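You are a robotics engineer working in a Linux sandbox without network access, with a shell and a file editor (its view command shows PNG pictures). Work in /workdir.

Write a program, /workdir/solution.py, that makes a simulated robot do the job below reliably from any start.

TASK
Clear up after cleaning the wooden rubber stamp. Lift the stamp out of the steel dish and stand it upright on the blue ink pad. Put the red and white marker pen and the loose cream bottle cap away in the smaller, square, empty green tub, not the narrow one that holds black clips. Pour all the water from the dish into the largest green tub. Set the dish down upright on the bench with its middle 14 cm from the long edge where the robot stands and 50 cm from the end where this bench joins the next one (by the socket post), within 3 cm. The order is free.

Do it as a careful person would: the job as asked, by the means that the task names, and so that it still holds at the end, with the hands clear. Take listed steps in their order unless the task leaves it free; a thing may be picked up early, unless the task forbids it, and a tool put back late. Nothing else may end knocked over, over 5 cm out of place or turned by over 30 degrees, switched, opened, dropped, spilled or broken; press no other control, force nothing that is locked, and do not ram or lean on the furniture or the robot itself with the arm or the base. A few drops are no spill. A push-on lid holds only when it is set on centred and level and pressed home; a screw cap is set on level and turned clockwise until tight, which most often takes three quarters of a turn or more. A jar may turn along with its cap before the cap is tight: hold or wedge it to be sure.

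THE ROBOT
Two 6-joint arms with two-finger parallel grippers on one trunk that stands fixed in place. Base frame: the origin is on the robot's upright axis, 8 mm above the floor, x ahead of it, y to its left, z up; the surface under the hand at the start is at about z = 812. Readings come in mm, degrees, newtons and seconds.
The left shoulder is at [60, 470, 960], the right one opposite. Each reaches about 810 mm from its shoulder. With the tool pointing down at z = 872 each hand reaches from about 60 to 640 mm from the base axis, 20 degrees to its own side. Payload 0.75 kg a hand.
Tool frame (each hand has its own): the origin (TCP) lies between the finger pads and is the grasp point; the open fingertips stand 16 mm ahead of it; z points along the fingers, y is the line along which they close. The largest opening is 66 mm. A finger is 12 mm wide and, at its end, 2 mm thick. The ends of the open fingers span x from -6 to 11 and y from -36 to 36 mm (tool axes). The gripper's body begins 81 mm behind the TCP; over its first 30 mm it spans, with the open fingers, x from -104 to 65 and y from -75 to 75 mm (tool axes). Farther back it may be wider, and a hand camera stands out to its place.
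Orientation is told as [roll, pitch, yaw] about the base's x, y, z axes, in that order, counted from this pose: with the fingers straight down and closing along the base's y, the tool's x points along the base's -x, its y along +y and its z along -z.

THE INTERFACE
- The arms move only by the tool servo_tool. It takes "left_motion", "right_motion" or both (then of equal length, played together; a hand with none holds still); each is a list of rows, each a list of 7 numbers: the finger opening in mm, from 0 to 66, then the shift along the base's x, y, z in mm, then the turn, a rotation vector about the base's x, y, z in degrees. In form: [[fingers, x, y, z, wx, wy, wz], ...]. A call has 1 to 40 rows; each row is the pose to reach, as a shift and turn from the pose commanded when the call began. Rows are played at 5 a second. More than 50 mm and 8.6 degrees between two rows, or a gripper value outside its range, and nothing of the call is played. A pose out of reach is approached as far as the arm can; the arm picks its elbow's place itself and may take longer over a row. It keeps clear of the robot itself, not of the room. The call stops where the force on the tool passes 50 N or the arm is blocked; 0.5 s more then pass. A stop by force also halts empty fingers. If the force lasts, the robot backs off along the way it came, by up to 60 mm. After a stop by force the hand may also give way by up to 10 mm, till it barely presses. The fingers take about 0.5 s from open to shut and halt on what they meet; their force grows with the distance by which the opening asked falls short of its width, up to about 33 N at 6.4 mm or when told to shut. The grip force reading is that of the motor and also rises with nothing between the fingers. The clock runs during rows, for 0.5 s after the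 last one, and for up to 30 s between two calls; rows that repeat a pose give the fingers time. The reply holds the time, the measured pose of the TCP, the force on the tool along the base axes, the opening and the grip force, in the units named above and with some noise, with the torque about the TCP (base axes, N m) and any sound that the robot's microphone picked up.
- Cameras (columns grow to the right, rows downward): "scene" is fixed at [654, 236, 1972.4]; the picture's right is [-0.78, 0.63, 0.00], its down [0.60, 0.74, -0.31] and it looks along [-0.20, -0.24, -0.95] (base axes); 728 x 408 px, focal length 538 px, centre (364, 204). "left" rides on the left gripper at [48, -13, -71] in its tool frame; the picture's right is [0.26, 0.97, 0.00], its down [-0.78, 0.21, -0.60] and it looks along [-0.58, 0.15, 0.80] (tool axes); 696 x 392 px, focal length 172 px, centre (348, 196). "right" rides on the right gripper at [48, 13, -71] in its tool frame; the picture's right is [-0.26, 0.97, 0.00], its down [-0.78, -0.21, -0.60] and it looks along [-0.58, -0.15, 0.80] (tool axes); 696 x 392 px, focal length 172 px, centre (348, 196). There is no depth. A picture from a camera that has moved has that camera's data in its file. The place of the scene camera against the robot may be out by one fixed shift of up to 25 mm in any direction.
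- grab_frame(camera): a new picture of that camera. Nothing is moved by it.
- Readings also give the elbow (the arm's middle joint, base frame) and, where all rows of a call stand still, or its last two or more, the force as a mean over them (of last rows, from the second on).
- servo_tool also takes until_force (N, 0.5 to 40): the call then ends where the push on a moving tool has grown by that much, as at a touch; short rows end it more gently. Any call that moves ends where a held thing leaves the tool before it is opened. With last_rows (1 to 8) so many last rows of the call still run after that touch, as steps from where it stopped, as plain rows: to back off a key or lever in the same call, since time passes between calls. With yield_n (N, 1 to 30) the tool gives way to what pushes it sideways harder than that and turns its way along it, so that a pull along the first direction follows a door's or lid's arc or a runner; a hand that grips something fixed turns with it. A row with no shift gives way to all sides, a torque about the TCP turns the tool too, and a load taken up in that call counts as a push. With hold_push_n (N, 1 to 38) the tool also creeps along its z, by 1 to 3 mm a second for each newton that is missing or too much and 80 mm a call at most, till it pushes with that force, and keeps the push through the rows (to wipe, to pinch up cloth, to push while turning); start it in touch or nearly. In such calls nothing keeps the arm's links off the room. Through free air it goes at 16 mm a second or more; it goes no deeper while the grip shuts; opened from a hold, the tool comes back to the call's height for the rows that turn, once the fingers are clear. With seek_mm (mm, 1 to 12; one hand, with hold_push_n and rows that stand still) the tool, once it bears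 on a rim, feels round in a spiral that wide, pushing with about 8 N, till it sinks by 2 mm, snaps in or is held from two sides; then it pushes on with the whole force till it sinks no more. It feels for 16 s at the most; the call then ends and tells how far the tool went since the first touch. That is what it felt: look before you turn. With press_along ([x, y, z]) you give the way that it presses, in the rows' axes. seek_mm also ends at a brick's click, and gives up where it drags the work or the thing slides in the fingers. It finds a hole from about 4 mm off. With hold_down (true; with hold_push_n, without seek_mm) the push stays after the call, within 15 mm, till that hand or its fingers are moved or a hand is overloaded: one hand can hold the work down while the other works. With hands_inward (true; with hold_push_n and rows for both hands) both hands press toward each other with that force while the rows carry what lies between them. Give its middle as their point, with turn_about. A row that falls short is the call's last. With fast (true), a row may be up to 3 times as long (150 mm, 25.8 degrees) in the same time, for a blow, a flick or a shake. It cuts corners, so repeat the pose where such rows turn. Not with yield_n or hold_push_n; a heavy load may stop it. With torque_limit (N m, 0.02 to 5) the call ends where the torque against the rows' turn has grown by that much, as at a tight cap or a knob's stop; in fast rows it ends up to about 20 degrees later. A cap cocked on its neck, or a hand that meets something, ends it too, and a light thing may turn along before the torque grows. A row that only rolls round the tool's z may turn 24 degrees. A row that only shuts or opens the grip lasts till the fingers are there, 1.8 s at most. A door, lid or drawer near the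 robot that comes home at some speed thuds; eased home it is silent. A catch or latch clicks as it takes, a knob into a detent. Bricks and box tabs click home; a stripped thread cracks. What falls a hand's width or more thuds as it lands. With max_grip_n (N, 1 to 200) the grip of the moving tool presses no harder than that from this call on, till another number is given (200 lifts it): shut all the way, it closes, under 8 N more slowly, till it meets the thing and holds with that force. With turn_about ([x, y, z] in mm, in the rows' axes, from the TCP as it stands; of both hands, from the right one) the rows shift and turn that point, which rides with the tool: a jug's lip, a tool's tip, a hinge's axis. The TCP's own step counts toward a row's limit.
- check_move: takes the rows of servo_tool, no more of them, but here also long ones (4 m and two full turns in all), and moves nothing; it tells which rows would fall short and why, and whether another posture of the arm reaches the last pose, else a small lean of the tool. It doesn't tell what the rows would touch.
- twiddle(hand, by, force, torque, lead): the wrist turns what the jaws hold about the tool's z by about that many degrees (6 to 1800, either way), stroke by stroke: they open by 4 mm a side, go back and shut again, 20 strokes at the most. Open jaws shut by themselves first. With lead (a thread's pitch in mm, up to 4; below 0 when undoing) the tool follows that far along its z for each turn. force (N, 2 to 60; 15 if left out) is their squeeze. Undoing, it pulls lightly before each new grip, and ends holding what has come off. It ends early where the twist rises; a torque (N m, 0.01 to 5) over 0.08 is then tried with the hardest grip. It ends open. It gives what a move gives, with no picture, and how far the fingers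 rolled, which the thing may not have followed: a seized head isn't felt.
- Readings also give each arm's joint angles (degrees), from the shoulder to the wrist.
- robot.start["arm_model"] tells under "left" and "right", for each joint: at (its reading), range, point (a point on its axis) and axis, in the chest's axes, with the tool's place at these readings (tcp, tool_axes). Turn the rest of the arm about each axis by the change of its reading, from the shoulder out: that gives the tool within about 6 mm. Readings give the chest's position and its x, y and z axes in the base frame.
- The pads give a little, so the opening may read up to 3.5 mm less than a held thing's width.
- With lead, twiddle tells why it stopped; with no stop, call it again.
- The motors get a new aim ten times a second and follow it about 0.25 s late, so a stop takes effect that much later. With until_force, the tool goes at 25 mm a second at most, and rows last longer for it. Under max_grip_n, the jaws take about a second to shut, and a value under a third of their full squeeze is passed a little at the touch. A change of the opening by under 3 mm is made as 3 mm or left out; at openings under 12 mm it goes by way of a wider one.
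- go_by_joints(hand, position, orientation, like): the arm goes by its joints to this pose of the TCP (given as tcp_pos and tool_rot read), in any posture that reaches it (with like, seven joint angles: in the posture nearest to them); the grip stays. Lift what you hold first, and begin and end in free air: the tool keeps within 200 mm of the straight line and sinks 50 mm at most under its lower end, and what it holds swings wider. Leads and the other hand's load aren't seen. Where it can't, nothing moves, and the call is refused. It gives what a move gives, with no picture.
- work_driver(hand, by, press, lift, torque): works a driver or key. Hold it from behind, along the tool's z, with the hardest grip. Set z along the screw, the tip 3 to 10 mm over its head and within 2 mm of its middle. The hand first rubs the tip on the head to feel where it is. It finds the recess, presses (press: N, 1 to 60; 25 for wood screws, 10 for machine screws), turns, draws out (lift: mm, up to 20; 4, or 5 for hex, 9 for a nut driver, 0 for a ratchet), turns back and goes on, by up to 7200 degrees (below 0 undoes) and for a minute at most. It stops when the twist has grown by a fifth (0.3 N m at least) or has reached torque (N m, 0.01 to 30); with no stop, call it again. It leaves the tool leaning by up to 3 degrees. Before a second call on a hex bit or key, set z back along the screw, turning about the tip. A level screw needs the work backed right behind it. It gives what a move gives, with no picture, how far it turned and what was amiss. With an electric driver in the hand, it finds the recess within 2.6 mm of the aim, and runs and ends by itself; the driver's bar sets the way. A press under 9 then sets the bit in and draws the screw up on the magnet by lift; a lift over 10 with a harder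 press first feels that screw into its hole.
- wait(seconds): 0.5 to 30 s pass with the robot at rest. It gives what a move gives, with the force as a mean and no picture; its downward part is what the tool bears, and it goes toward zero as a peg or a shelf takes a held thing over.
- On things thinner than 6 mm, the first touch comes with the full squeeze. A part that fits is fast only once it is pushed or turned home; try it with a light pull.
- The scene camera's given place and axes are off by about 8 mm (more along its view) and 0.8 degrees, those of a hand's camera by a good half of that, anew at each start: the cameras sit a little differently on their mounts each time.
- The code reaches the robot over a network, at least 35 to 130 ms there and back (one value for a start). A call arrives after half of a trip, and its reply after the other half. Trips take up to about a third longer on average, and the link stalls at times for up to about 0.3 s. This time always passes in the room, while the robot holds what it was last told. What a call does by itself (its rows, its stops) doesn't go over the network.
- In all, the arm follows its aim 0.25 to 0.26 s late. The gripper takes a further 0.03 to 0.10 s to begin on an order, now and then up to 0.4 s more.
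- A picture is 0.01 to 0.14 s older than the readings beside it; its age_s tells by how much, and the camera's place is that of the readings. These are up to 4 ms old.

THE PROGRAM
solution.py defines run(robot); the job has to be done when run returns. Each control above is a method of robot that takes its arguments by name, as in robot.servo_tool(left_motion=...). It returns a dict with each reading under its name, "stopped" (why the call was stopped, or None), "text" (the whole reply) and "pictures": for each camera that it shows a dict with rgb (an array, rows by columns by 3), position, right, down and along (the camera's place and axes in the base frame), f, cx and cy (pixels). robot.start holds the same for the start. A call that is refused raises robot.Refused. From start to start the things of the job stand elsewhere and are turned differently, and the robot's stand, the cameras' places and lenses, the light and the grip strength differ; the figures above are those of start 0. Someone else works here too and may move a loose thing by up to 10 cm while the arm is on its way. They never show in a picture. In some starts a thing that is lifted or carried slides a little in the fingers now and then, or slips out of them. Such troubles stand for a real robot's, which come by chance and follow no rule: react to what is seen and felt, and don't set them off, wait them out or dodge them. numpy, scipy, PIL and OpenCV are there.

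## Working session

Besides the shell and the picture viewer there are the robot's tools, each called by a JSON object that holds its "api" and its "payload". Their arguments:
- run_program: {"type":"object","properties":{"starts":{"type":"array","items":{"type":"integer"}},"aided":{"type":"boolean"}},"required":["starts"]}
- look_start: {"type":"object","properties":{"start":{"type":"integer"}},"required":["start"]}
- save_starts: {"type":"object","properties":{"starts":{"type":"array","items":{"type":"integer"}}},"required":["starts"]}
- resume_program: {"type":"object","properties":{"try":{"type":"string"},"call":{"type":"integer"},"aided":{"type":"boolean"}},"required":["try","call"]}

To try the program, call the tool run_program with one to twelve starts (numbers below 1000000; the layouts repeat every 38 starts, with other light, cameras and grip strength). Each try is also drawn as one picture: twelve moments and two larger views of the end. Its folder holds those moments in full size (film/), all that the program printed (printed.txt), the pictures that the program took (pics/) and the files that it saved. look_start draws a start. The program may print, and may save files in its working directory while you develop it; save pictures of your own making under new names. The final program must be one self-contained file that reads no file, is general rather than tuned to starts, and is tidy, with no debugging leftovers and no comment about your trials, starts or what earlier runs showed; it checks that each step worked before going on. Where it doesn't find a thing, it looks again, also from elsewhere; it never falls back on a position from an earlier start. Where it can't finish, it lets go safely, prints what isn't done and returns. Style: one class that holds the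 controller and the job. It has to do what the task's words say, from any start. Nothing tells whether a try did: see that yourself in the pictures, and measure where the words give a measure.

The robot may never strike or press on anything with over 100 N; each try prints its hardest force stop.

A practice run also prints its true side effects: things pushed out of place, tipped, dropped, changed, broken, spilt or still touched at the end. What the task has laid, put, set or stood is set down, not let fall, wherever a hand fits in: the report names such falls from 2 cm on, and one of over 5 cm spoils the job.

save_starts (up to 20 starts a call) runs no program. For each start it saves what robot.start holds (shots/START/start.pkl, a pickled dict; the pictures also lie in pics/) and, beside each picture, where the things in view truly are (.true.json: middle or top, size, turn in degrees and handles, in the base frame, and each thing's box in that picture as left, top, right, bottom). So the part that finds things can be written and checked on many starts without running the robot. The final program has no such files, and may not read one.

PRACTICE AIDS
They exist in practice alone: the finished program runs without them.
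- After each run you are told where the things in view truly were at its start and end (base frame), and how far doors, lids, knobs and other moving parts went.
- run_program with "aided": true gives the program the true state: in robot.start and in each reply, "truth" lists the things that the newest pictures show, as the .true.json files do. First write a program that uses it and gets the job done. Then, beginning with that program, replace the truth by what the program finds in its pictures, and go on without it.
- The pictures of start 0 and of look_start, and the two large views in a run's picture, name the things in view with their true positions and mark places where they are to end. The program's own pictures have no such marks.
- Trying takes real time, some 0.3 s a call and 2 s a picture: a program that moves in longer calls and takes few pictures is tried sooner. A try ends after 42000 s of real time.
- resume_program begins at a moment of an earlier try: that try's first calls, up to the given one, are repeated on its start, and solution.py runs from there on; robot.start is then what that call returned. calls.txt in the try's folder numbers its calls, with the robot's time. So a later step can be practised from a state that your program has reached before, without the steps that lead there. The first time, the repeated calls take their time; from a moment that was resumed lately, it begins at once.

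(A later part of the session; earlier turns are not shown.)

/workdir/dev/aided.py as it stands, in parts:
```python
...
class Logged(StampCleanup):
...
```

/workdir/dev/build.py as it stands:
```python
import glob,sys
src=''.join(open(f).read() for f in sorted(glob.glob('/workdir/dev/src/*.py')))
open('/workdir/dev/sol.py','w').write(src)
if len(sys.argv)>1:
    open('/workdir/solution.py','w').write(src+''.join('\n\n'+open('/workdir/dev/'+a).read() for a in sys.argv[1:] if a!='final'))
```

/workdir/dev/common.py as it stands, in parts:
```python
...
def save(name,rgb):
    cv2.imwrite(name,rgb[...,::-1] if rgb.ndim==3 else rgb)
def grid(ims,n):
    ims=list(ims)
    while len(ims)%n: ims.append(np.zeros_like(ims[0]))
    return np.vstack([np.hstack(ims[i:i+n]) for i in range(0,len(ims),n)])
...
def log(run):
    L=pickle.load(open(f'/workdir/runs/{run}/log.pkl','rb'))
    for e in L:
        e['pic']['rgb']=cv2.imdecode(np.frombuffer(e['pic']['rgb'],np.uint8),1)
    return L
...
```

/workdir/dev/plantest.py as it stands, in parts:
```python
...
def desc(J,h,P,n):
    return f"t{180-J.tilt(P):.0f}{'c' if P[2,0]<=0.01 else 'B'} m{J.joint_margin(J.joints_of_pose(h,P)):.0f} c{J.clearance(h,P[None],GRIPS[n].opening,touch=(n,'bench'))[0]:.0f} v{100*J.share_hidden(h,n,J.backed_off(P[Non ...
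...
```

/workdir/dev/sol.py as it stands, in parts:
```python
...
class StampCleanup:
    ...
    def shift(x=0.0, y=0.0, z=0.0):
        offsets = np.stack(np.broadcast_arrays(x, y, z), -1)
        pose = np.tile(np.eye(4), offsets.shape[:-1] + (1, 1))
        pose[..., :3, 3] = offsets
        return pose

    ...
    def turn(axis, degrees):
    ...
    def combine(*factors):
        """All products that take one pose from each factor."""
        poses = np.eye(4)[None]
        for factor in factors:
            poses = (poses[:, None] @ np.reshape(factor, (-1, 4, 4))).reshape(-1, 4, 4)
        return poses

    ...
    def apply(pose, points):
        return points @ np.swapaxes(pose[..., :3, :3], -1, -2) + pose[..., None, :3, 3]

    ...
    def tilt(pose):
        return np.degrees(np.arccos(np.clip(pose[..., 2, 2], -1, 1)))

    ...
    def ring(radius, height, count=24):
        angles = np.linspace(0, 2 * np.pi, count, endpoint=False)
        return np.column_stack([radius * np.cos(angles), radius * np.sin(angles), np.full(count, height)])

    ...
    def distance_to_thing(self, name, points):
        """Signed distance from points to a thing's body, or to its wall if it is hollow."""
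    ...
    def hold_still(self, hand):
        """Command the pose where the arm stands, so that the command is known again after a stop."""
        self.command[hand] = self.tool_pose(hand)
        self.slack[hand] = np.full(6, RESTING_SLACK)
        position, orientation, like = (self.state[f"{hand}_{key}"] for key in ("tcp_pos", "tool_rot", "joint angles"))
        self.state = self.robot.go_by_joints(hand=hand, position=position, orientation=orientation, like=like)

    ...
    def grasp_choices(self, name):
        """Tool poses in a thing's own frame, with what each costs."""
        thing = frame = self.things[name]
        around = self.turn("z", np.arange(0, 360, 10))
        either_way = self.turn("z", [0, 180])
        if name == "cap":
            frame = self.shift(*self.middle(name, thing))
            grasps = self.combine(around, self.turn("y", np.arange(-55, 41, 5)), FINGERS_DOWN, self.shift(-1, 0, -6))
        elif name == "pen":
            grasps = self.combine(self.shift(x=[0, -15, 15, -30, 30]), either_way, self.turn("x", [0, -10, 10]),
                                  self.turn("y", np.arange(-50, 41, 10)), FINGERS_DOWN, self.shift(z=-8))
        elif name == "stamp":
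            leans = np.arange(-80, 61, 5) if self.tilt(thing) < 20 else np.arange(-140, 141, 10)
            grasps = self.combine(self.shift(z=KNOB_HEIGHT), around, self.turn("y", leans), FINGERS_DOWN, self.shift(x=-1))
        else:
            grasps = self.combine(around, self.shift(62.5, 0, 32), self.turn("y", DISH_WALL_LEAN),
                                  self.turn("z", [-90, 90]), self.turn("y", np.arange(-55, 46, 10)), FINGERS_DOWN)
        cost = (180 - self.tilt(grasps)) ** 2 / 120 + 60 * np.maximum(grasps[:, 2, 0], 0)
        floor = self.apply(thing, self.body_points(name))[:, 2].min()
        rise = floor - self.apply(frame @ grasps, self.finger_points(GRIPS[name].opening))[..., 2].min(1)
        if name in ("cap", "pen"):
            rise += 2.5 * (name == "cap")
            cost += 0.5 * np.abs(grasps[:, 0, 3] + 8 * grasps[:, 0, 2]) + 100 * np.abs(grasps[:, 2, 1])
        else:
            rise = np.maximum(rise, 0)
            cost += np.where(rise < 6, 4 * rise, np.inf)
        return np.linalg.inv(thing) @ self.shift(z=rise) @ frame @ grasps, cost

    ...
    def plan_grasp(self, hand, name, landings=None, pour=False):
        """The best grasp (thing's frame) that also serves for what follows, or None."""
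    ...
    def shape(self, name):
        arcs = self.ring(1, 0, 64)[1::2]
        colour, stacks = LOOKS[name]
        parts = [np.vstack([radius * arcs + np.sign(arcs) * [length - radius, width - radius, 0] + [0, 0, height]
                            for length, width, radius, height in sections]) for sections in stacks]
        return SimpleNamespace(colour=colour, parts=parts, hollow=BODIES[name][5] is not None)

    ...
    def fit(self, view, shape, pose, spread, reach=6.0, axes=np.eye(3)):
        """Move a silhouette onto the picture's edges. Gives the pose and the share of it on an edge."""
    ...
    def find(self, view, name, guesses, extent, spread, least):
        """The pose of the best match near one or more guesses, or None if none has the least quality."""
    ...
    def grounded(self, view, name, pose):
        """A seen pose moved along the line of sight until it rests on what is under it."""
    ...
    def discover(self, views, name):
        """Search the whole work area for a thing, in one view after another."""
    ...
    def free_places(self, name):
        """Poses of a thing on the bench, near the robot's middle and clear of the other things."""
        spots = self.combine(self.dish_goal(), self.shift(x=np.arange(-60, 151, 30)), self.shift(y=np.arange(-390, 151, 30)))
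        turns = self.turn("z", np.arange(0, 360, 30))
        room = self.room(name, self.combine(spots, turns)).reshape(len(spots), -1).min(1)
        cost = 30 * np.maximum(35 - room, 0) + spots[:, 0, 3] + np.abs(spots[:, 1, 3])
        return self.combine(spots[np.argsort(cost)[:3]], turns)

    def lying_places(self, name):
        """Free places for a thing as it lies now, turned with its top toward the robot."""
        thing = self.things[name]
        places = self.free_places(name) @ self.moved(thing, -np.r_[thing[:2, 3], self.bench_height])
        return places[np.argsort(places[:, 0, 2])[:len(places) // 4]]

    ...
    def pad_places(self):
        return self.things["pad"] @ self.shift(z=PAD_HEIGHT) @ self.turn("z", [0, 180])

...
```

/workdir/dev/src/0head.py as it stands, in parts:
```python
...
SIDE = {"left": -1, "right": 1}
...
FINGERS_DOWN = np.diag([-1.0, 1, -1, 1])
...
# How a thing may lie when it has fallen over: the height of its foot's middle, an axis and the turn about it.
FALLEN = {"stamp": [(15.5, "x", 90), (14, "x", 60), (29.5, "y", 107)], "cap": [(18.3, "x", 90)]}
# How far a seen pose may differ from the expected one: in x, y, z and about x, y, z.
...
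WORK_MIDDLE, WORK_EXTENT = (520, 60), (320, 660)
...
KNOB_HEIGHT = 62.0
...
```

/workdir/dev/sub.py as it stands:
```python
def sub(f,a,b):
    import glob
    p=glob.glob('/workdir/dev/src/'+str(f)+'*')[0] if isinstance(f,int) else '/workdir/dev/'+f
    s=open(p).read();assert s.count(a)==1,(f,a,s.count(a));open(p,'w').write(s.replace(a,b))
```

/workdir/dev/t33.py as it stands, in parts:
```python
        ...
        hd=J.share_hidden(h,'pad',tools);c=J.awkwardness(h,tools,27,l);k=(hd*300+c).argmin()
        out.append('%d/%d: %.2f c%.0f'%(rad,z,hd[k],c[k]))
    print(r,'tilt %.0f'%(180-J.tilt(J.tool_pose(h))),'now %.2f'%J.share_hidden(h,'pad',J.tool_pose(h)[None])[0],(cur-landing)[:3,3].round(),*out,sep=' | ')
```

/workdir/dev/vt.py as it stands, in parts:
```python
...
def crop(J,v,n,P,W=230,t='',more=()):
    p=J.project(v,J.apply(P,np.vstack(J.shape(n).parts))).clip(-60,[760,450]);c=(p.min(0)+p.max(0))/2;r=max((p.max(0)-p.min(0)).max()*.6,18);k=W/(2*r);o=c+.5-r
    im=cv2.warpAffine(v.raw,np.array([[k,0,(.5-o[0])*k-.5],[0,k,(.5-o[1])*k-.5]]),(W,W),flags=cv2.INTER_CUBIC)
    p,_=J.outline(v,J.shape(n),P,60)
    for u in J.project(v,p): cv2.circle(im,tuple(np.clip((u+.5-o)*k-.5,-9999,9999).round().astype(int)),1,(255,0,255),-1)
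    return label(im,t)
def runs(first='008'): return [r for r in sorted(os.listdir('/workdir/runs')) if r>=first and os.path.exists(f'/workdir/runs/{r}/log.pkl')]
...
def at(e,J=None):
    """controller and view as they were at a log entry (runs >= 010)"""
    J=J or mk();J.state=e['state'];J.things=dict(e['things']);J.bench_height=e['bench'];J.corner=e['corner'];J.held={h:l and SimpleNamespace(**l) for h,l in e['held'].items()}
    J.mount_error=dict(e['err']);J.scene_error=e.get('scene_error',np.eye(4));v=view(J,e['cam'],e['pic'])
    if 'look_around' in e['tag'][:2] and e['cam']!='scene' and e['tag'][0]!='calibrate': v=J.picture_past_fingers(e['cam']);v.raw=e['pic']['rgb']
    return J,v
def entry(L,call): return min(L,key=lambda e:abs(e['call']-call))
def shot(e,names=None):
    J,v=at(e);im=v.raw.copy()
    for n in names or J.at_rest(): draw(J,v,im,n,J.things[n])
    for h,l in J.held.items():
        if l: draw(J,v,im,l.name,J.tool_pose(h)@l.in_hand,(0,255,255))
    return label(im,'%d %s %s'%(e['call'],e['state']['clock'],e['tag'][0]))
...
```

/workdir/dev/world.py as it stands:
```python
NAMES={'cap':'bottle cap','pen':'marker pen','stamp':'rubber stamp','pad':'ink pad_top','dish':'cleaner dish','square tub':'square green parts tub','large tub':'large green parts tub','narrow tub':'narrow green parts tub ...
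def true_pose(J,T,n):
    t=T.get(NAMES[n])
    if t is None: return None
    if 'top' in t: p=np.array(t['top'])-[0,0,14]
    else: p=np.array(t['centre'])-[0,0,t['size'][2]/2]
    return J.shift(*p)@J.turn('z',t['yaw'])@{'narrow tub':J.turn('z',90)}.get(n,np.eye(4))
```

{"api": "run_program", "payload": {"starts": [57,58,59], "aided": true}}

```text
start 57: the program ran to its end; ended at 363 s after 274 calls; force stops 0; side effects: stamp tipped; cleaner dish was dragged, not carried; picture: runs/016_start57/film.png
truly, at the start (base frame, mm): rubber stamp middle [519.0, 24.0, 866.0], turned 91.0 degrees; ink pad top [406.0, -262.0, 837.0], turned 136.0 degrees; marker pen middle [342.0, 10.0, 832.0], turned 25.0 degrees; square green parts tub middle [707.0, -234.0, 908.0], turned -176.0 degrees; bottle cap middle [379.0, 103.0, 834.0], turned 91.0 degrees; cleaner dish middle [519.0, 24.0, 844.0], turned 91.0 degrees; large green parts tub middle [508.0, 361.0, 918.0], turned -19.0 degrees; black packing bench top [783.0, -394.0, 823.0], turned 91.0 degrees; sealer plug middle [366.0, 703.0, 923.0], turned 91.0 degrees; ink pad middle [380.0, -288.0, 831.0], turned 136.0 degrees; spring clip middle [550.0, -499.0, 830.0], turned 28.0 degrees; spring clip middle [549.0, -516.0, 832.0], turned 29.0 degrees; spring clip middle [546.0, -545.0, 831.0], turned -20.0 degrees; spring clip middle [569.0, -519.0, 835.0], turned 74.0 degrees; narrow green parts tub middle [614.0, 584.0, 908.0], turned 91.0 degrees; spring clip middle [569.0, -551.0, 831.0], turned -26.0 degrees
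truly, at the end (base frame, mm): rubber stamp middle [516.0, 51.0, 861.0], turned 80.0 degrees; ink pad top [406.0, -262.0, 837.0], turned 136.0 degrees; marker pen middle [672.0, -237.0, 837.0], turned 119.0 degrees; square green parts tub middle [707.0, -234.0, 908.0], turned -176.0 degrees; bottle cap middle [722.0, -187.0, 845.0], turned 152.0 degrees; cleaner dish middle [550.0, 44.0, 844.0], turned 82.0 degrees; large green parts tub middle [508.0, 361.0, 918.0], turned -19.0 degrees; black packing bench top [783.0, -394.0, 823.0], turned 91.0 degrees; sealer plug middle [366.0, 703.0, 923.0], turned 91.0 degrees; ink pad middle [380.0, -288.0, 831.0], turned 136.0 degrees; spring clip middle [549.0, -516.0, 832.0], turned 29.0 degrees; spring clip middle [550.0, -499.0, 830.0], turned 28.0 degrees; spring clip middle [546.0, -545.0, 831.0], turned -20.0 degrees; narrow green parts tub middle [614.0, 584.0, 908.0], turned 91.0 degrees; spring clip middle [569.0, -519.0, 835.0], turned 74.0 degrees; spring clip middle [569.0, -551.0, 831.0], turned -26.0 degrees
truly, parts that move: spring clip turns from 0 (shut) to 140 (open) degrees: -0 at the start, -0 to -0 on the way, -0 at the end; spring clip turns from 0 (shut) to 140 (open) degrees: -0 at the start, -0 to -0 on the way, -0 at the end; spring clip turns from 0 (shut) to 140 (open) degrees: -0 at the start, -0 to -0 on the way, -0 at the end; spring clip turns from 0 (shut) to 140 (open) degrees: -0 at the start, -0 to -0 on the way, -0 at the end; spring clip turns from 0 (shut) to 140 (open) degrees: -0 at the start, -0 to -0 on the way, -0 at the end
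ght hand does not see the stamp
206.8 #154 survey moved stamp [519.  25. 842.] [ 1  1 -1] tilt 50/60
While trying to stand the stamp on the ink pad: the right hand does not see the stamp
227.4 #168 survey moved stamp [524.  26. 842.] [3 1 0] tilt 51/60
While trying to stand the stamp on the ink pad: the right hand does not see the stamp
248.2 #182 survey moved stamp [525.  27. 842.] [2 2 0] tilt 51/60
While trying to stand the stamp on the ink pad: the fingers do not get round the stamp
While trying to pour the water into the large tub: the stamp is still in the dish
While trying to pour the water into the large tub: the stamp is still in the dish
While trying to pour the water into the large tub: the stamp is still in the dish
While trying to pour the water into the large tub: the stamp is still in the dish
While trying to set the dish down at its place: the dish is not empty yet
While trying to set the dish down at its place: the dish is not empty yet
While trying to set the dish down at its place: the dish is not empty yet
While trying to set the dish down at its place: the dish is not empty yet
While trying to stand the stamp on the ink pad: the fingers do not get round the stamp
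While trying to stand the stamp on the ink pad: the right hand does not see the stamp
317.6 #238 survey moved stamp [532.  32. 840.] [ 0  1 -1] tilt 52/60
While trying to stand the stamp on the ink pad: the fingers do not get round the stamp
339.0 #253 survey moved dish [542.  41. 821.] [-3  3 -1] tilt 0/0
339.0 #254 survey moved stamp [543.  42. 839.] [-1  4 -2] tilt 52/60
While trying to stand the stamp on the ink pad: the fingers do not get round the stamp
While trying to pour the water into the large tub: the stamp is still in the dish
While trying to pour the water into the large tub: the stamp is still in the dish
While trying to pour the water into the large tub: the stamp is still in the dish
While trying to pour the water into the large tub: the stamp is still in the dish
While trying to set the dish down at its place: the dish is not empty yet
While trying to set the dish down at its place: the dish is not empty yet
While trying to set the dish down at its place: the dish is not empty yet
While trying to set the dish down at its place: the dish is not empty yet
Not done: stand the stamp on the ink pad; pour the water into the large tub; set the dish down at its place
360.4 #274 dish [151. -59.  -0.] stamp [ 138 -302   -1] 52 pen [35  1  5] cap [-18 -46  11] 152 pics

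start 58: the program ran to its end; ended at 262 s after 198 calls; force stops 0; side effects: none; picture: runs/016_start58/film.png
truly, at the start (base frame, mm): rubber stamp middle [587.0, 6.0, 869.0], turned 93.0 degrees; ink pad top [444.0, -271.0, 840.0], turned 43.0 degrees; marker pen middle [374.0, 20.0, 835.0], turned -111.0 degrees; square green parts tub middle [697.0, -196.0, 911.0], turned 35.0 degrees; bottle cap middle [442.0, 78.0, 837.0], turned 93.0 degrees; cleaner dish middle [587.0, 6.0, 848.0], turned 93.0 degrees; large green parts tub middle [587.0, 336.0, 921.0], turned -158.0 degrees; black packing bench top [871.0, -398.0, 826.0], turned 93.0 degrees; sealer plug middle [399.0, 676.0, 926.0], turned 93.0 degrees; ink pad middle [419.0, -245.0, 834.0], turned 43.0 degrees
truly, at the end (base frame, mm): rubber stamp middle [446.0, -271.0, 879.0], turned 44.0 degrees; ink pad top [444.0, -271.0, 840.0], turned 43.0 degrees; marker pen middle [685.0, -211.0, 840.0], turned 87.0 degrees; square green parts tub middle [697.0, -195.0, 911.0], turned 35.0 degrees; bottle cap middle [652.0, -187.0, 841.0], turned -72.0 degrees; cleaner dish middle [459.0, 77.0, 848.0], turned 75.0 degrees; large green parts tub middle [587.0, 336.0, 921.0], turned -158.0 degrees; black packing bench top [871.0, -398.0, 826.0], turned 93.0 degrees; sealer plug middle [399.0, 676.0, 926.0], turned 93.0 degrees; ink pad middle [419.0, -244.0, 834.0], turned 43.0 degrees
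truly, parts that move: spring clip turns from 0 (shut) to 140 (open) degrees: -0 at the start, -0 to -0 on the way, -0 at the end; spring clip turns from 0 (shut) to 140 (open) degrees: -0 at the start, -0 to -0 on the way, -0 at the end; spring clip turns from 0 (shut) to 140 (open) degrees: -0 at the start, -0 to -0 on the way, -0 at the end; spring clip turns from 0 (shut) to 140 (open) degrees: -0 at the start, -0 to -0 on the way, -0 at the end; spring clip turns from 0 (shut) to 140 (open) degrees: -0 at the start, -0 to -0 on the way, -0 at the end; spring clip turns from 0 (shut) to 140 (open) degrees: -0 at the start, -0 to -0 on the way, -0 at the end; spring clip turns from 0 (shut) to 140 (open) degrees: -0 at the start, -0 to -0 on the way, -0 at the end
22.1 #19 goal [460.  83. 825.] [-3.  4. -1.] edge 1.40/0.46 seam 0.86/0.01
36.1 #28 look pen 0.84 ELSEWHERE [ 0 14 -1] tilt 0/0
38.1 #30 survey moved pen [380. 116. 825.] [ 3  6 -1] tilt 0/0
46.1 #39 INJECTED pen at height 72
While trying to put the pen into the square tub: the right arm stopped: let slip
57.8 #44 survey moved pen [370. 105. 833.] [-3 -3  7] tilt 0/0
112.4 #88 INJECTED cap at height 39
While trying to put the cap into the square tub: the right arm stopped: let slip
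144.4 #115 INJECTED stamp at height 100
While trying to stand the stamp on the ink pad: the right arm stopped: let slip
156.7 #120 survey moved stamp [586.  -7. 835.] [ 1 -2  5] tilt 0/0
209.0 #165 INJECTED dish at height 31
While trying to pour the water into the large tub: the left arm stopped: let slip
260.6 #198 dish [-3. -2.  0.] stamp [ 1 -1 14] 0 pen [-19  -6   5] cap [-32  32   4] 92 pics

start 59: the program ran to its end; ended at 273 s after 213 calls; force stops 0; side effects: none; picture: runs/016_start59/film.png
truly, at the start (base frame, mm): rubber stamp middle [527.0, -18.0, 856.0], turned 87.0 degrees; ink pad top [390.0, -320.0, 827.0], turned -12.0 degrees; marker pen middle [319.0, -3.0, 823.0], turned -88.0 degrees; square green parts tub middle [627.0, -306.0, 898.0], turned -97.0 degrees; bottle cap middle [392.0, 69.0, 824.0], turned 87.0 degrees; cleaner dish middle [527.0, -18.0, 835.0], turned 87.0 degrees; large green parts tub middle [527.0, 279.0, 908.0], turned -112.0 degrees; black packing bench top [766.0, -451.0, 814.0], turned 87.0 degrees; ink pad middle [398.0, -285.0, 821.0], turned -12.0 degrees; spring clip middle [526.0, -542.0, 821.0], turned 24.0 degrees; spring clip middle [524.0, -559.0, 823.0], turned 26.0 degrees; spring clip middle [519.0, -587.0, 821.0], turned -24.0 degrees; spring clip middle [545.0, -563.0, 826.0], turned 70.0 degrees; spring clip middle [551.0, -549.0, 820.0], turned 75.0 degrees; spring clip middle [542.0, -595.0, 822.0], turned -29.0 degrees; spring clip middle [533.0, -614.0, 822.0], turned 175.0 degrees
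truly, at the end (base frame, mm): rubber stamp middle [393.0, -322.0, 867.0], turned -13.0 degrees; ink pad top [390.0, -320.0, 828.0], turned -12.0 degrees; marker pen middle [625.0, -300.0, 825.0], turned -143.0 degrees; square green parts tub middle [627.0, -307.0, 898.0], turned -97.0 degrees; bottle cap middle [657.0, -314.0, 836.0], turned -140.0 degrees; cleaner dish middle [411.0, 64.0, 835.0], turned 112.0 degrees; large green parts tub middle [527.0, 279.0, 908.0], turned -112.0 degrees; black packing bench top [766.0, -451.0, 814.0], turned 87.0 degrees; ink pad middle [398.0, -285.0, 822.0], turned -12.0 degrees; spring clip middle [526.0, -542.0, 821.0], turned 24.0 degrees; spring clip middle [524.0, -559.0, 823.0], turned 26.0 degrees; spring clip middle [519.0, -587.0, 821.0], turned -24.0 degrees; spring clip middle [545.0, -563.0, 826.0], turned 70.0 degrees; spring clip middle [551.0, -549.0, 820.0], turned 75.0 degrees; spring clip middle [542.0, -595.0, 822.0], turned -29.0 degrees; spring clip middle [533.0, -614.0, 822.0], turned 175.0 degrees
truly, parts that move: spring clip turns from 0 (shut) to 140 (open) degrees: -0 at the start, -0 to -0 on the way, -0 at the end; spring clip turns from 0 (shut) to 140 (open) degrees: -0 at the start, -0 to -0 on the way, -0 at the end; spring clip turns from 0 (shut) to 140 (open) degrees: -0 at the start, -0 to -0 on the way, -0 at the end; spring clip turns from 0 (shut) to 140 (open) degrees: -0 at the start, -0 to -0 on the way, -0 at the end; spring clip turns from 0 (shut) to 140 (open) degrees: -0 at the start, -0 to -0 on the way, -0 at the end; spring clip turns from 0 (shut) to 140 (open) degrees: -0 at the start, -0 to -0 on the way, -0 at the end
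22.1 #19 goal [412.  65. 816.] [-0. -3.  2.] edge 0.94/0.43 seam 0.80/0.01
35.9 #27 survey moved pen [308. -65. 816.] [4 5 2] tilt 1/0
44.5 #36 INJECTED pen at height 52
While trying to put the pen into the square tub: the right arm stopped: let slip
55.4 #41 survey moved pen [304. -80. 811.] [ 3 -4 -3] tilt 0/0
97.9 #81 INJECTED cap at height 88
While trying to put the cap into the square tub: the right arm stopped: let slip
110.4 #86 survey moved cap [388.  72. 812.] [-2  7 -1] tilt 0/0
159.5 #130 INJECTED stamp at height 135
While trying to stand the stamp on the ink pad: the right arm stopped: let slip
171.9 #135 survey moved stamp [531. -18. 817.] [1 7 0] tilt 0/0
223.9 #182 INJECTED dish at height 40
While trying to pour the water into the large tub: the left arm stopped: let slip
271.9 #213 dish [-1. -4. -0.] stamp [ 3 -1 14] 0 pen [-7 -3  3] cap [ 3 31 12] 100 pics
```

```bash
cd /workdir/dev; sed -n '/INJECTED stamp/,$p' ../runs/016_start57/notes.txt | grep -E "look|contact|MOVED|moved|INJ" | head -24 | cut -c1-110; python3 - <<'E'
from vt import *
L=log('016_start57');E=[e for e in L if e['tag'][0]=='look' and e['T']['rubber stamp']['tilt']>30];print([e['call'] for e in E]);print(E[0]['T']['rubber stamp'],E[0]['T']['cleaner dish']['centre'])
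ims=[]
for e in E[:6]:
    J,v=at(e);ims.append(crop(J,v,'stamp',J.things['stamp'],W=240,t=str(e['call'])))
save('../tmp/a.png',np.vstack([grid(ims,6),cv2.resize(grid([shot(E[0],['dish']),shot(E[5],['dish'])],2),(1440,405))]))
E
```

```text
118.4 #90 INJECTED stamp at height 101
130.5 #95 survey moved stamp [520.  25. 842.] [ 2  1 -1] tilt 50/60
140.1 #103 look stamp 0.68 [14 -1  5  1 -6 -1] [14  0  1] tilt 50/66
152.5 #110 survey moved stamp [520.  25. 842.] [ 2  1 -1] tilt 50/60
162.0 #118 look stamp 0.60 [11  1  1  3 -2  5] [13 -2 -1] tilt 50/62
172.4 #123 survey moved stamp [520.  25. 842.] [ 2  1 -1] tilt 50/60
187.8 #133 survey moved stamp [520.  25. 842.] [ 2  1 -1] tilt 50/60
206.8 #154 survey moved stamp [519.  25. 842.] [ 1  1 -1] tilt 50/60
216.1 #162 look stamp 0.56 [19  1  5  2 -7 -4] [18  4 -1] tilt 50/67
227.4 #168 survey moved stamp [524.  26. 842.] [3 1 0] tilt 51/60
236.6 #176 look stamp 0.61 [ 7  3 -2  0 -1 -3] [10  5 -2] tilt 51/62
248.2 #182 survey moved stamp [525.  27. 842.] [2 2 0] tilt 51/60
260.4 #192 look stamp 0.78 [-8  3 -9  1  9  2] [-3  3 -3] tilt 51/51
264.5 #195 look stamp 0.77 [-1 -1  1 -1  2  2] [-2  2 -1] tilt 51/49
267.0 #196 contact [-0.7  1.7 11.8]
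286.2 #218 look stamp 0.73 [-6  3 -9  2  9  0] [-2  4 -4] tilt 51/50
289.4 #220 look stamp 0.80 [ 0 -2  2  2  1  1] [-2  1 -2] tilt 51/49
289.4 #221 MOVED rubber stamp [489.  28. 861.] -> [497.  34. 861.] 52
289.4 #221 MOVED cleaner dish [524.  25. 844.] -> [531.  30. 844.] 0
292.0 #221 contact [ 0.9  5.3 21.7]
306.8 #233 look stamp 0.60 [18  9  1 -1 -3 -4] [ 9  6 -3] tilt 52/63
317.6 #238 survey moved stamp [532.  32. 840.] [ 0  1 -1] tilt 52/60
327.3 #246 look stamp 0.74 [-5  3 -9  2  9 -3] [-1  4 -5] tilt 52/51
330.2 #248 look stamp 0.79 [0 0 2 1 0 1] [-1  3 -2] tilt 52/51
[103, 107, 118, 120, 131, 152, 162, 165, 176, 179, 192, 195, 218, 220, 233, 235, 246, 248, 261, 263]
{'name': 'rubber stamp', 'centre': [484.0, 25.0, 862.0], 'size': [62.0, 32.0, 78.0], 'yaw': 90.0, 'tilt': 50, 'foot_top_z': [825.0, 899.0], 'handles': [[467.0, 25.0, 876.0]]} [519.0, 24.0, 844.0]
```

View /workdir/tmp/a.png

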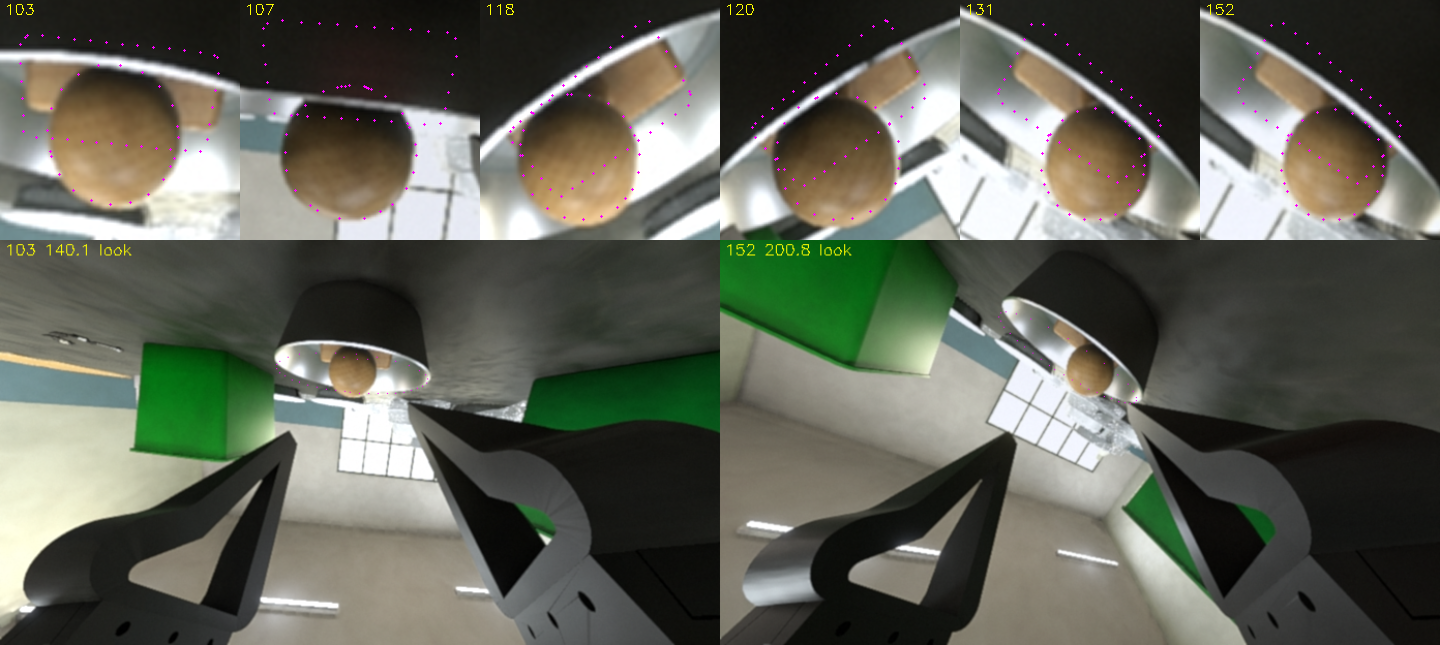

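```bash
cd /workdir/dev; cat > /tmp/e.py <<'E'
from sub import sub
sub(0,'(14, "x", 60)','(12.5, "x", 51)')
sub(3,'''        elif name == "stamp":
            leans = np.arange(-80, 61, 5) if self.tilt(thing) < 20 else np.arange(-140, 141, 10)
            grasps = self.combine(self.shift(z=KNOB_HEIGHT), around, self.turn("y", leans), FINGERS_DOWN, self.shift(x=-1))
''','''        elif name == "stamp":
            leans, depths = (np.arange(-140, 141, 10), [-3, -9]) if fallen else (np.arange(-80, 61, 5), 0)
            grasps = self.combine(self.shift(z=KNOB_HEIGHT), around, self.turn("y", leans),
                                  FINGERS_DOWN, self.shift(-1, 0, depths))
''')
sub(3,'''        around = self.turn("z", np.arange(0, 360, 10))
''','''        fallen = self.tilt(thing) > 20
        around = self.turn("z", np.arange(0, 360, 10))
''')
sub(3,'''        floor = self.apply(thing''','''        cost += fallen * (180 - self.tilt(frame @ grasps)) ** 2 / 25
        floor = self.apply(thing''')
E
PYTHONPATH=. python3 /tmp/e.py; python3 build.py; cat > t41.py <<'E'
from vt import *
from plantest import desc
L=log('016_start57');e=entry(L,103);J,v=at(e);J.lost={'stamp'};s=entry(L,95);J.discover([at(s)[1]],'stamp');print(J.quality,J.tilt(J.things['stamp']))
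S=J.things['stamp'];D=J.things['dish']
for a in range(0,360,45):
    J.things['stamp']=T=D@J.turn('z',a)@np.linalg.inv(D)@S;o=[]
    for nm,h,pl in(('pad','right',J.pad_places()),('free','right',J.free_places('stamp')),('free','left',J.free_places('stamp')),('ly','right',J.lying_places('stamp')),('ly','left',J.lying_places('stamp'))):
        g=J.plan_grasp(h,'stamp',pl)
        if g is not None: o.append('%s %s %s a%.0f'%(nm,h[0],desc(J,h,T@g,'stamp'),180-J.tilt(g)))
    print(a,*o,sep=' | ')
E
python3 t41.py
```

```text
0.7060758992423679 90.0
0 | pad r t36c m22 c0 v0 a70 | free r t53c m19 c1 v0 a40 | free l t44B m20 c1 v0 a50 | ly r t36c m22 c0 v0 a70 | ly l t28c m28 c0 v0 a70
45 | pad r t44B m19 c1 v0 a50 | free r t44B m19 c1 v0 a50 | free l t41c m10 c1 v0 a60 | ly r t36c m16 c0 v0 a70 | ly l t36c m16 c2 v0 a70
90 | pad r t36c m23 c2 v0 a60 | free r t44B m22 c1 v0 a50 | ly r t28c m21 c0 v0 a70
135 | pad r t36c m5 c2 v0 a70
180
225
270 | ly l t36c m16 c0 v0 a70
315 | free l t44B m16 c1 v0 a50 | ly l t28c m25 c0 v0 a70
```

```bash
cd /workdir/dev; python3 - <<'E'
from vt import *
L=log('016_start57')
for c in(95,182,254,192,218,246,103,118):
  J,v=at(entry(L,c));o=[]
  for z,ax,a in [(0,'x',0),(15.5,'x',90),(14,'x',60),(16,'x',55),(12.5,'x',51),(16.5,'x',51),(29.5,'y',107)]:
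    J.find(v,'stamp',J.shift(*WORK_MIDDLE,J.bench_height+z)@J.turn(ax,a),(100,100),'far',0);o.append('%d: %.2f'%(a,J.quality))
  print(c,v.camera,*o,sep=' | ')
J,v=at(entry(L,95));save('../tmp/a.png',crop(J,v,'stamp',J.things['stamp'],W=300))
E
```

```text
95 | scene | 0: 0.54 | 90: 0.71 | 60: 0.74 | 55: 0.71 | 51: 0.66 | 51: 0.67 | 107: 0.67
182 | scene | 0: 0.55 | 90: 0.70 | 60: 0.75 | 55: 0.71 | 51: 0.67 | 51: 0.67 | 107: 0.64
254 | scene | 0: 0.54 | 90: 0.73 | 60: 0.72 | 55: 0.67 | 51: 0.67 | 51: 0.65 | 107: 0.61
192 | right | 0: 0.47 | 90: 0.43 | 60: 0.73 | 55: 0.79 | 51: 0.80 | 51: 0.80 | 107: 0.46
218 | right | 0: 0.36 | 90: 0.46 | 60: 0.64 | 55: 0.73 | 51: 0.76 | 51: 0.76 | 107: 0.41
246 | right | 0: 0.38 | 90: 0.45 | 60: 0.68 | 55: 0.78 | 51: 0.79 | 51: 0.78 | 107: 0.38
103 | right | 0: 0.18 | 90: 0.44 | 60: 0.67 | 55: 0.59 | 51: 0.50 | 51: 0.45 | 107: 0.41
118 | right | 0: 0.31 | 90: 0.48 | 60: 0.61 | 55: 0.60 | 51: 0.50 | 51: 0.50 | 107: 0.36
```

View /workdir/tmp/a.png

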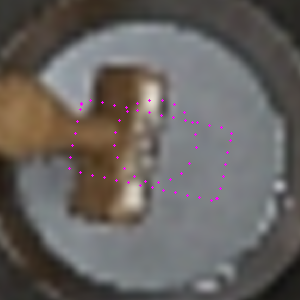

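```bash
cd /workdir/dev; cat > /tmp/e.py <<'E'
from sub import sub
sub(0,'(12.5, "x", 51)','(13, "x", 54)')
sub(4,'''        """Whether a match is seen from above and clear of the tubs, a pen has a red end and a cap is bright."""
''','''        """Whether a match is seen from above and clear of the tubs.

        Besides, a pen has a red end, a cap has a bright rim, and the stamp's knob is not within the dish's wall.
        """
''')
sub(4,'''        return True

    def find(''','''        if name == "stamp" and "dish" in self.things:
            knob = self.apply(self.grounded(view, name, pose), self.ring(0, KNOB_HEIGHT, 1))
            return self.distance_to_thing("dish", knob)[0] > 8
        return True

    def find(''')
E
PYTHONPATH=. python3 /tmp/e.py; python3 build.py; python3 t41.py | head -3
cat > resume.py <<'E'
_init=Logged.__init__
def _resumed(s,robot):
    _init(s,robot);robot.J=s;s.stowed={'pen','cap'}
    for h in SIDE: s.hold_still(h)
Logged.__init__=_resumed
E
python3 build.py world.py aided.py resume.py; sed -n 90,96p ../runs/016_start57/calls.txt; grep -n "#8[0-3] " ../runs/014_start5[79]/notes.txt | cut -c1-110; sed -n 79,83p ../runs/014_start57/calls.txt;  tail -n 12 ../runs/014_start57/calls.txt
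```

```text
0.7154214351327084 54.0
0 | pad r t27B m17 c2 v0 a30 | free r t20B m14 c3 v0 a40 | free l t20B m25 c3 v0 a40 | ly r t20B m14 c3 v0 a40 | ly l t20B m25 c3 v0 a40
45 | pad r t34c m26 c4 v0 a20 | free r t34c m26 c4 v0 a20 | free l t18c m11 c1 v0 a60 | ly r t24c m22 c2 v0 a30 | ly l t18c m11 c1 v0 a60
90 121.8 s servo_tool
91 122.6 s go_by_joints
92 124.4 s servo_tool
93 126.4 s servo_tool
94 130.5 s servo_tool
95 130.6 s grab_frame
96 132.4 s grab_frame
../runs/014_start57/notes.txt:32:111.7 #80 fingers 50.0 49.8
../runs/014_start57/notes.txt:33:117.1 #82 == pour the water into the large tub
../runs/014_start57/notes.txt:34:117.1 #83 survey moved stamp [425. -54. 824.] [-3  6 18] tilt 108/0
../runs/014_start59/notes.txt:33:104.2 #81 INJECTED stamp at height 143
../runs/014_start59/notes.txt:34:108.9 #82 recover True the right arm stopped: let slip [65.9, 0.0]
../runs/014_start59/notes.txt:35:110.6 #83 fingers 50.0 50.0
79 109.9 s wait
80 111.7 s servo_tool
81 113.7 s servo_tool
82 117.1 s servo_tool
83 117.2 s grab_frame
361 464.7 s servo_tool
362 464.8 s grab_frame
363 467.3 s servo_tool
364 467.4 s grab_frame
365 467.7 s grab_frame
366 471.8 s servo_tool
367 471.9 s grab_frame
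368 472.0 s grab_frame
369 472.3 s grab_frame
370 472.8 s grab_frame
371 473.2 s grab_frame
372 473.3 s grab_frame
```

{"api": "resume_program", "payload": {"try": "016_start57", "call": 94, "aided": true}}

```text
start 57: the program ran to its end; ended at 320 s after 140 calls; force stops 0; side effects: none; picture: runs/017_start57/film.png
truly, at the start (base frame, mm): rubber stamp middle [519.0, 24.0, 866.0], turned 91.0 degrees; ink pad top [406.0, -262.0, 837.0], turned 136.0 degrees; marker pen middle [342.0, 10.0, 832.0], turned 25.0 degrees; square green parts tub middle [707.0, -234.0, 908.0], turned -176.0 degrees; bottle cap middle [379.0, 103.0, 834.0], turned 91.0 degrees; cleaner dish middle [519.0, 24.0, 844.0], turned 91.0 degrees; large green parts tub middle [508.0, 361.0, 918.0], turned -19.0 degrees; black packing bench top [783.0, -394.0, 823.0], turned 91.0 degrees; sealer plug middle [366.0, 703.0, 923.0], turned 91.0 degrees; ink pad middle [380.0, -288.0, 831.0], turned 136.0 degrees; spring clip middle [550.0, -499.0, 830.0], turned 28.0 degrees; spring clip middle [549.0, -516.0, 832.0], turned 29.0 degrees; spring clip middle [546.0, -545.0, 831.0], turned -20.0 degrees; spring clip middle [569.0, -519.0, 835.0], turned 74.0 degrees; narrow green parts tub middle [614.0, 584.0, 908.0], turned 91.0 degrees; spring clip middle [569.0, -551.0, 831.0], turned -26.0 degrees
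truly, at the end (base frame, mm): rubber stamp middle [405.0, -262.0, 876.0], turned -48.0 degrees; ink pad top [406.0, -262.0, 837.0], turned 136.0 degrees; marker pen middle [672.0, -237.0, 837.0], turned 119.0 degrees; square green parts tub middle [707.0, -234.0, 908.0], turned -176.0 degrees; bottle cap middle [722.0, -187.0, 845.0], turned 152.0 degrees; cleaner dish middle [396.0, 96.0, 844.0], turned 116.0 degrees; large green parts tub middle [508.0, 361.0, 918.0], turned -19.0 degrees; black packing bench top [783.0, -394.0, 823.0], turned 91.0 degrees; sealer plug middle [366.0, 703.0, 923.0], turned 91.0 degrees; ink pad middle [381.0, -288.0, 831.0], turned 136.0 degrees; spring clip middle [550.0, -499.0, 830.0], turned 28.0 degrees; spring clip middle [549.0, -516.0, 832.0], turned 29.0 degrees; spring clip middle [546.0, -545.0, 831.0], turned -20.0 degrees; narrow green parts tub middle [614.0, 584.0, 908.0], turned 91.0 degrees; spring clip middle [569.0, -519.0, 835.0], turned 74.0 degrees; spring clip middle [569.0, -551.0, 831.0], turned -26.0 degrees
truly, parts that move: spring clip turns from 0 (shut) to 140 (open) degrees: -0 at the start, -0 to -0 on the way, -0 at the end; spring clip turns from 0 (shut) to 140 (open) degrees: -0 at the start, -0 to -0 on the way, -0 at the end; spring clip turns from 0 (shut) to 140 (open) degrees: -0 at the start, -0 to -0 on the way, -0 at the end
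154.9 #21 goal [392. 100. 824.] [-229. -112.    1.] edge 0.81/0.25 seam 0.23/0.04
154.9 #26 look_around
234.7 #78 look_around
318.6 #140 dish [-225. -117.   -0.] stamp [ 1  1 14] 0 pen [35  1  5] cap [-18 -46  11] 72 pics
```

```bash
cd /workdir/dev; sed -n '6,40p' ../runs/017_start57/notes.txt | cut -c1-100; tail -n 8 ../runs/014_start58/calls.txt; tail -c 300 ../solution.py
```

```text
154.9 #21 squ[-7  6  1]  lar[-3  1  1]  nar[-9  5  1]  dis[-6  5  1]  pad[-5  5  1] 
154.9 #23 == stand the stamp on the ink pad
154.9 #26 look_around
198.1 #50 look stamp 0.78 [ 7 -2 -4  2  3 -2] [-1  2  0] tilt 50/51
200.7 #52 look stamp 0.81 [ 1 -1  0  0  0  0] [0 2 0] tilt 50/50
203.4 #53 contact [0.5 0.5 6. ]
204.9 #54 fingers 0 30.0
207.1 #56 load stamp 0.64 30.0 [ 3 -2  2 -4 -2 -2] [0 1 0] tilt 51/47
221.1 #66 load stamp 0.61 30.0 [-1  1  0  0  0  0] [-3  3  0] tilt 5/0
221.1 #67 landing pad 0.95 [-6 -1 -6  2  0 -2]
225.0 #70 load stamp 0.65 30.0 [ 1  0  0  1 -1  1] [-2  2  1] tilt 3/3
227.0 #71 contact [ 1.6  0.6 10.6]
228.6 #72 fingers 50.0 50.2
230.6 #74 look stamp 0.72 [ 5  3  4  1  0 -3] [ 2  4 -1] tilt 0/3
230.6 #75 == pour the water into the large tub
234.7 #78 look_around
263.3 #101 look dish 0.82 [-6  7 -7 -2  3 -7] [-4 11 -7] tilt 0/4
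266.5 #104 look dish 0.75 [3 0 2 0 1 1] [-1 12 -5] tilt 0/5
268.4 #105 contact [1.4 0.6 1.1]
270.0 #106 fingers 0 3.0
271.8 #108 load dish 0.53 3.0 [ 9  2 -1 -2 -3  1] [ 1 12 -4] tilt 2/5
299.3 #119 == set the dish down at its place
306.5 #125 load dish 0.64 2.7 [ 0  0  0 -1  1  0] [ 0 16 -8] tilt 5/1
306.5 #126 landing 0.69 [-2  8  0  0  0  0]
308.0 #128 load dish 0.61 2.7 [0 0 1 0 0 0] [-1 16 -7] tilt 4/0
309.9 #129 contact [-1.2 -0.2  3.5]
311.3 #130 contact [-0.6 -0.7  8.2]
312.9 #131 fingers 26.0 25.8
314.9 #133 look dish 0.92 [-8 -1 -5  0  4 -2] [-6 15 -8] tilt 0/4
314.9 #134 recover False None [25.8, 66.1]
318.6 #140 dish [-225. -117.   -0.] stamp [ 1  1 14] 0 pen [35  1  5] cap [-18 -46  11] 72 pics
383 466.0 s servo_tool
384 466.0 s grab_frame
385 466.4 s grab_frame
386 470.1 s servo_tool
387 470.1 s grab_frame
388 470.2 s grab_frame
389 470.4 s grab_frame
390 470.6 s grab_frame
except Exception: traceback.print_exc()
    pickle.dump(spy.log,open('log.pkl','wb'));open('notes.txt','w').write('\n'.join(spy.notes)+'\n')


_init=Logged.__init__
def _resumed(s,robot):
    _init(s,robot);robot.J=s;s.stowed={'pen','cap'}
    for h in SIDE: s.hold_still(h)
Logged.__init__=_resumed
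```

```bash
cd /workdir/dev; python3 - <<'E'
from vt import *
for r in runs('011'):
    L=log(r);e=[e for e in L if e['cam']=='scene'][-1];J,v=at(e)
    if e['T']['rubber stamp']['tilt']>5: continue
    o=[]
    for n in('stamp','dish','pad','large tub','square tub'):
        s=J.fit(v,J.shape(n),J.things[n],'level',4)[1];J.find(v,n,J.things[n],40,'level',0);o.append('%s %.2f/%.2f'%(n[:3],s,J.quality))
    print(r,*o)
E
```

```text
011_start39 sta 0.54/0.64 dis 0.68/0.78 pad 0.87/0.89 lar 0.83/0.91 squ 0.90/0.95
011_start50 sta 0.55/0.72 dis 0.71/0.82 pad 0.97/0.98 lar 0.93/0.97 squ 0.94/0.97
011_start51 sta 0.55/0.66 dis 0.87/0.92 pad 0.85/0.89 lar 0.92/0.97 squ 0.96/0.98
011_start52 sta 0.64/0.80 dis 0.67/0.83 pad 0.98/0.99 lar 0.96/0.98 squ 0.96/0.98
011_start63 sta 0.45/0.74 dis 0.81/0.88 pad 0.93/0.97 lar 0.75/0.89 squ 0.94/0.97
011_start65 sta 0.71/0.77 dis 0.64/0.72 pad 0.87/0.90 lar 0.80/0.88 squ 0.23/0.78
012_start53 sta 0.50/0.59 dis 0.83/0.90 pad 0.84/0.87 lar 0.87/0.93 squ 0.96/0.98
012_start54 sta 0.65/0.81 dis 0.75/0.84 pad 0.89/0.91 lar 0.73/0.74 squ 0.93/0.97
012_start55 sta 0.51/0.66 dis 0.83/0.89 pad 0.88/0.90 lar 0.91/0.95 squ 0.97/0.98
012_start56 sta 0.54/0.73 dis 0.60/0.77 pad 0.99/1.00 lar 0.96/0.98 squ 0.94/0.97
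012_start65 sta 0.66/0.70 dis 0.79/0.85 pad 0.87/0.90 lar 0.64/0.79 squ 0.91/0.96
012_start88 sta 0.26/0.32 dis 0.34/0.35 pad 0.99/0.99 lar 0.92/0.96 squ 0.95/0.98
013_start56 sta 0.51/0.72 dis 0.61/0.77 pad 0.99/1.00 lar 0.96/0.98 squ 0.95/0.98
013_start88 sta 0.66/0.71 dis 0.71/0.86 pad 0.79/0.81 lar 0.93/0.96 squ 0.95/0.98
016_start58 sta 0.56/0.71 dis 0.76/0.86 pad 0.96/0.98 lar 0.97/0.99 squ 0.92/0.96
016_start59 sta 0.46/0.67 dis 0.83/0.89 pad 0.90/0.92 lar 0.91/0.95 squ 0.99/1.00
017_start57 sta 0.45/0.62 dis 0.86/0.89 pad 0.94/0.96 lar 0.89/0.95 squ 0.96/0.98
```

{"api": "resume_program", "payload": {"try": "014_start57", "call": 366, "aided": true}}

```text
start 57: the program did not end by itself; ended at 549 s after 58 calls; force stops 0; side effects: stamp tipped; stamp was dropped, not set down; rubber stamp was let fall 11 cm into its place; picture: runs/018_start57/film.png
truly, at the start (base frame, mm): rubber stamp middle [519.0, 24.0, 866.0], turned 91.0 degrees; ink pad top [406.0, -262.0, 837.0], turned 136.0 degrees; marker pen middle [342.0, 10.0, 832.0], turned 25.0 degrees; square green parts tub middle [707.0, -234.0, 908.0], turned -176.0 degrees; bottle cap middle [379.0, 103.0, 834.0], turned 91.0 degrees; cleaner dish middle [519.0, 24.0, 844.0], turned 91.0 degrees; large green parts tub middle [508.0, 361.0, 918.0], turned -19.0 degrees; black packing bench top [783.0, -394.0, 823.0], turned 91.0 degrees; sealer plug middle [366.0, 703.0, 923.0], turned 91.0 degrees; ink pad middle [380.0, -288.0, 831.0], turned 136.0 degrees; spring clip middle [550.0, -499.0, 830.0], turned 28.0 degrees; spring clip middle [549.0, -516.0, 832.0], turned 29.0 degrees; spring clip middle [546.0, -545.0, 831.0], turned -20.0 degrees; spring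 clip middle [569.0, -519.0, 835.0], turned 74.0 degrees; narrow green parts tub middle [614.0, 584.0, 908.0], turned 91.0 degrees; spring clip middle [569.0, -551.0, 831.0], turned -26.0 degrees
truly, at the end (base frame, mm): rubber stamp middle [432.0, -64.0, 845.0], turned -68.0 degrees; ink pad top [406.0, -262.0, 837.0], turned 136.0 degrees; marker pen middle [711.0, -224.0, 836.0], turned -133.0 degrees; square green parts tub middle [707.0, -234.0, 908.0], turned -176.0 degrees; bottle cap middle [748.0, -275.0, 838.0], turned 56.0 degrees; cleaner dish middle [409.0, 108.0, 844.0], turned 118.0 degrees; large green parts tub middle [508.0, 361.0, 918.0], turned -19.0 degrees; black packing bench top [783.0, -394.0, 823.0], turned 91.0 degrees; ink pad middle [380.0, -288.0, 831.0], turned 136.0 degrees; sealer plug middle [366.0, 703.0, 923.0], turned 91.0 degrees; narrow green parts tub middle [614.0, 584.0, 908.0], turned 91.0 degrees
truly, parts that move: spring clip turns from 0 (shut) to 140 (open) degrees: -0 at the start, -0 to -0 on the way, -0 at the end; spring clip turns from 0 (shut) to 140 (open) degrees: -0 at the start, -0 to -0 on the way, -0 at the end
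496.4 #21 goal [390. 102. 825.] [-231. -110.    2.] edge 0.78/0.26 seam 0.30/0.05
513.8 #33 look stamp 0.75 ELSEWHERE [ 0 -3 -1] tilt 108/107
While trying to stand the stamp on the ink pad: the fingers do not get round the stamp
```

```bash
cd /workdir/runs/018_start57; ls -la . | head -20; cat printed.txt | tail -5 | cut -c1-300; tail -n 16 calls.txt; ls -l --time-style=full-iso pics | tail -4; free -m; df -h /workdir | tail -1; dmesg 2>/dev/null | tail -3; cat /sys/fs/cgroup/memory.events 2>/dev/null
```

```text
total 1388
drwxr-xr-x  4 agent agent    4096 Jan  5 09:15 .
drwxr-xr-x 43 agent agent    4096 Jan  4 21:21 ..
-rw-r--r--  1 agent agent    9540 Jan  1  1970 calls.txt
drwxr-xr-x  2 agent agent    4096 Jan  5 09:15 film
-rw-r--r--  1 agent agent 1306982 Jan  1  1970 film.png
drwxr-xr-x  2 agent agent    4096 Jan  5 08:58 pics
-rw-r--r--  1 agent agent     229 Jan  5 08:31 printed.txt
-rw-r--r--  1 agent agent   76018 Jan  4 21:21 solution.py
496.4 #21 goal [390. 102. 825.] [-231. -110.    2.] edge 0.78/0.26 seam 0.30/0.05
513.8 #33 look stamp 0.75 ELSEWHERE [ 0 -3 -1] tilt 108/107
While trying to stand the stamp on the ink pad: the fingers do not get round the stamp
409 529.2 s servo_tool
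410 529.3 s grab_frame
411 531.8 s servo_tool
412 533.8 s servo_tool
413 537.8 s servo_tool
414 537.9 s grab_frame
415 538.0 s grab_frame
416 538.5 s grab_frame
417 541.0 s servo_tool
418 541.1 s grab_frame
419 543.7 s servo_tool
420 543.8 s grab_frame
421 546.2 s servo_tool
422 546.3 s grab_frame
423 546.8 s grab_frame
424 549.0 s servo_tool
-rw-r--r-- 1 agent agent    194 1970-01-01 00:00:00.000000000 +0000 464_scene.json
-rw-r--r-- 1 agent agent 486787 1970-01-01 00:00:00.000000000 +0000 464_scene.png
-rw-r--r-- 1 agent agent    197 1970-01-01 00:00:00.000000000 +0000 465_right.json
-rw-r--r-- 1 agent agent 310112 1970-01-01 00:00:00.000000000 +0000 465_right.png
               total        used        free      shared  buff/cache   available
Mem:            3984         255        3813          13          78        3728
Swap:              0           0           0
/dev/vda        252G  4.6G   77G   6% /
```

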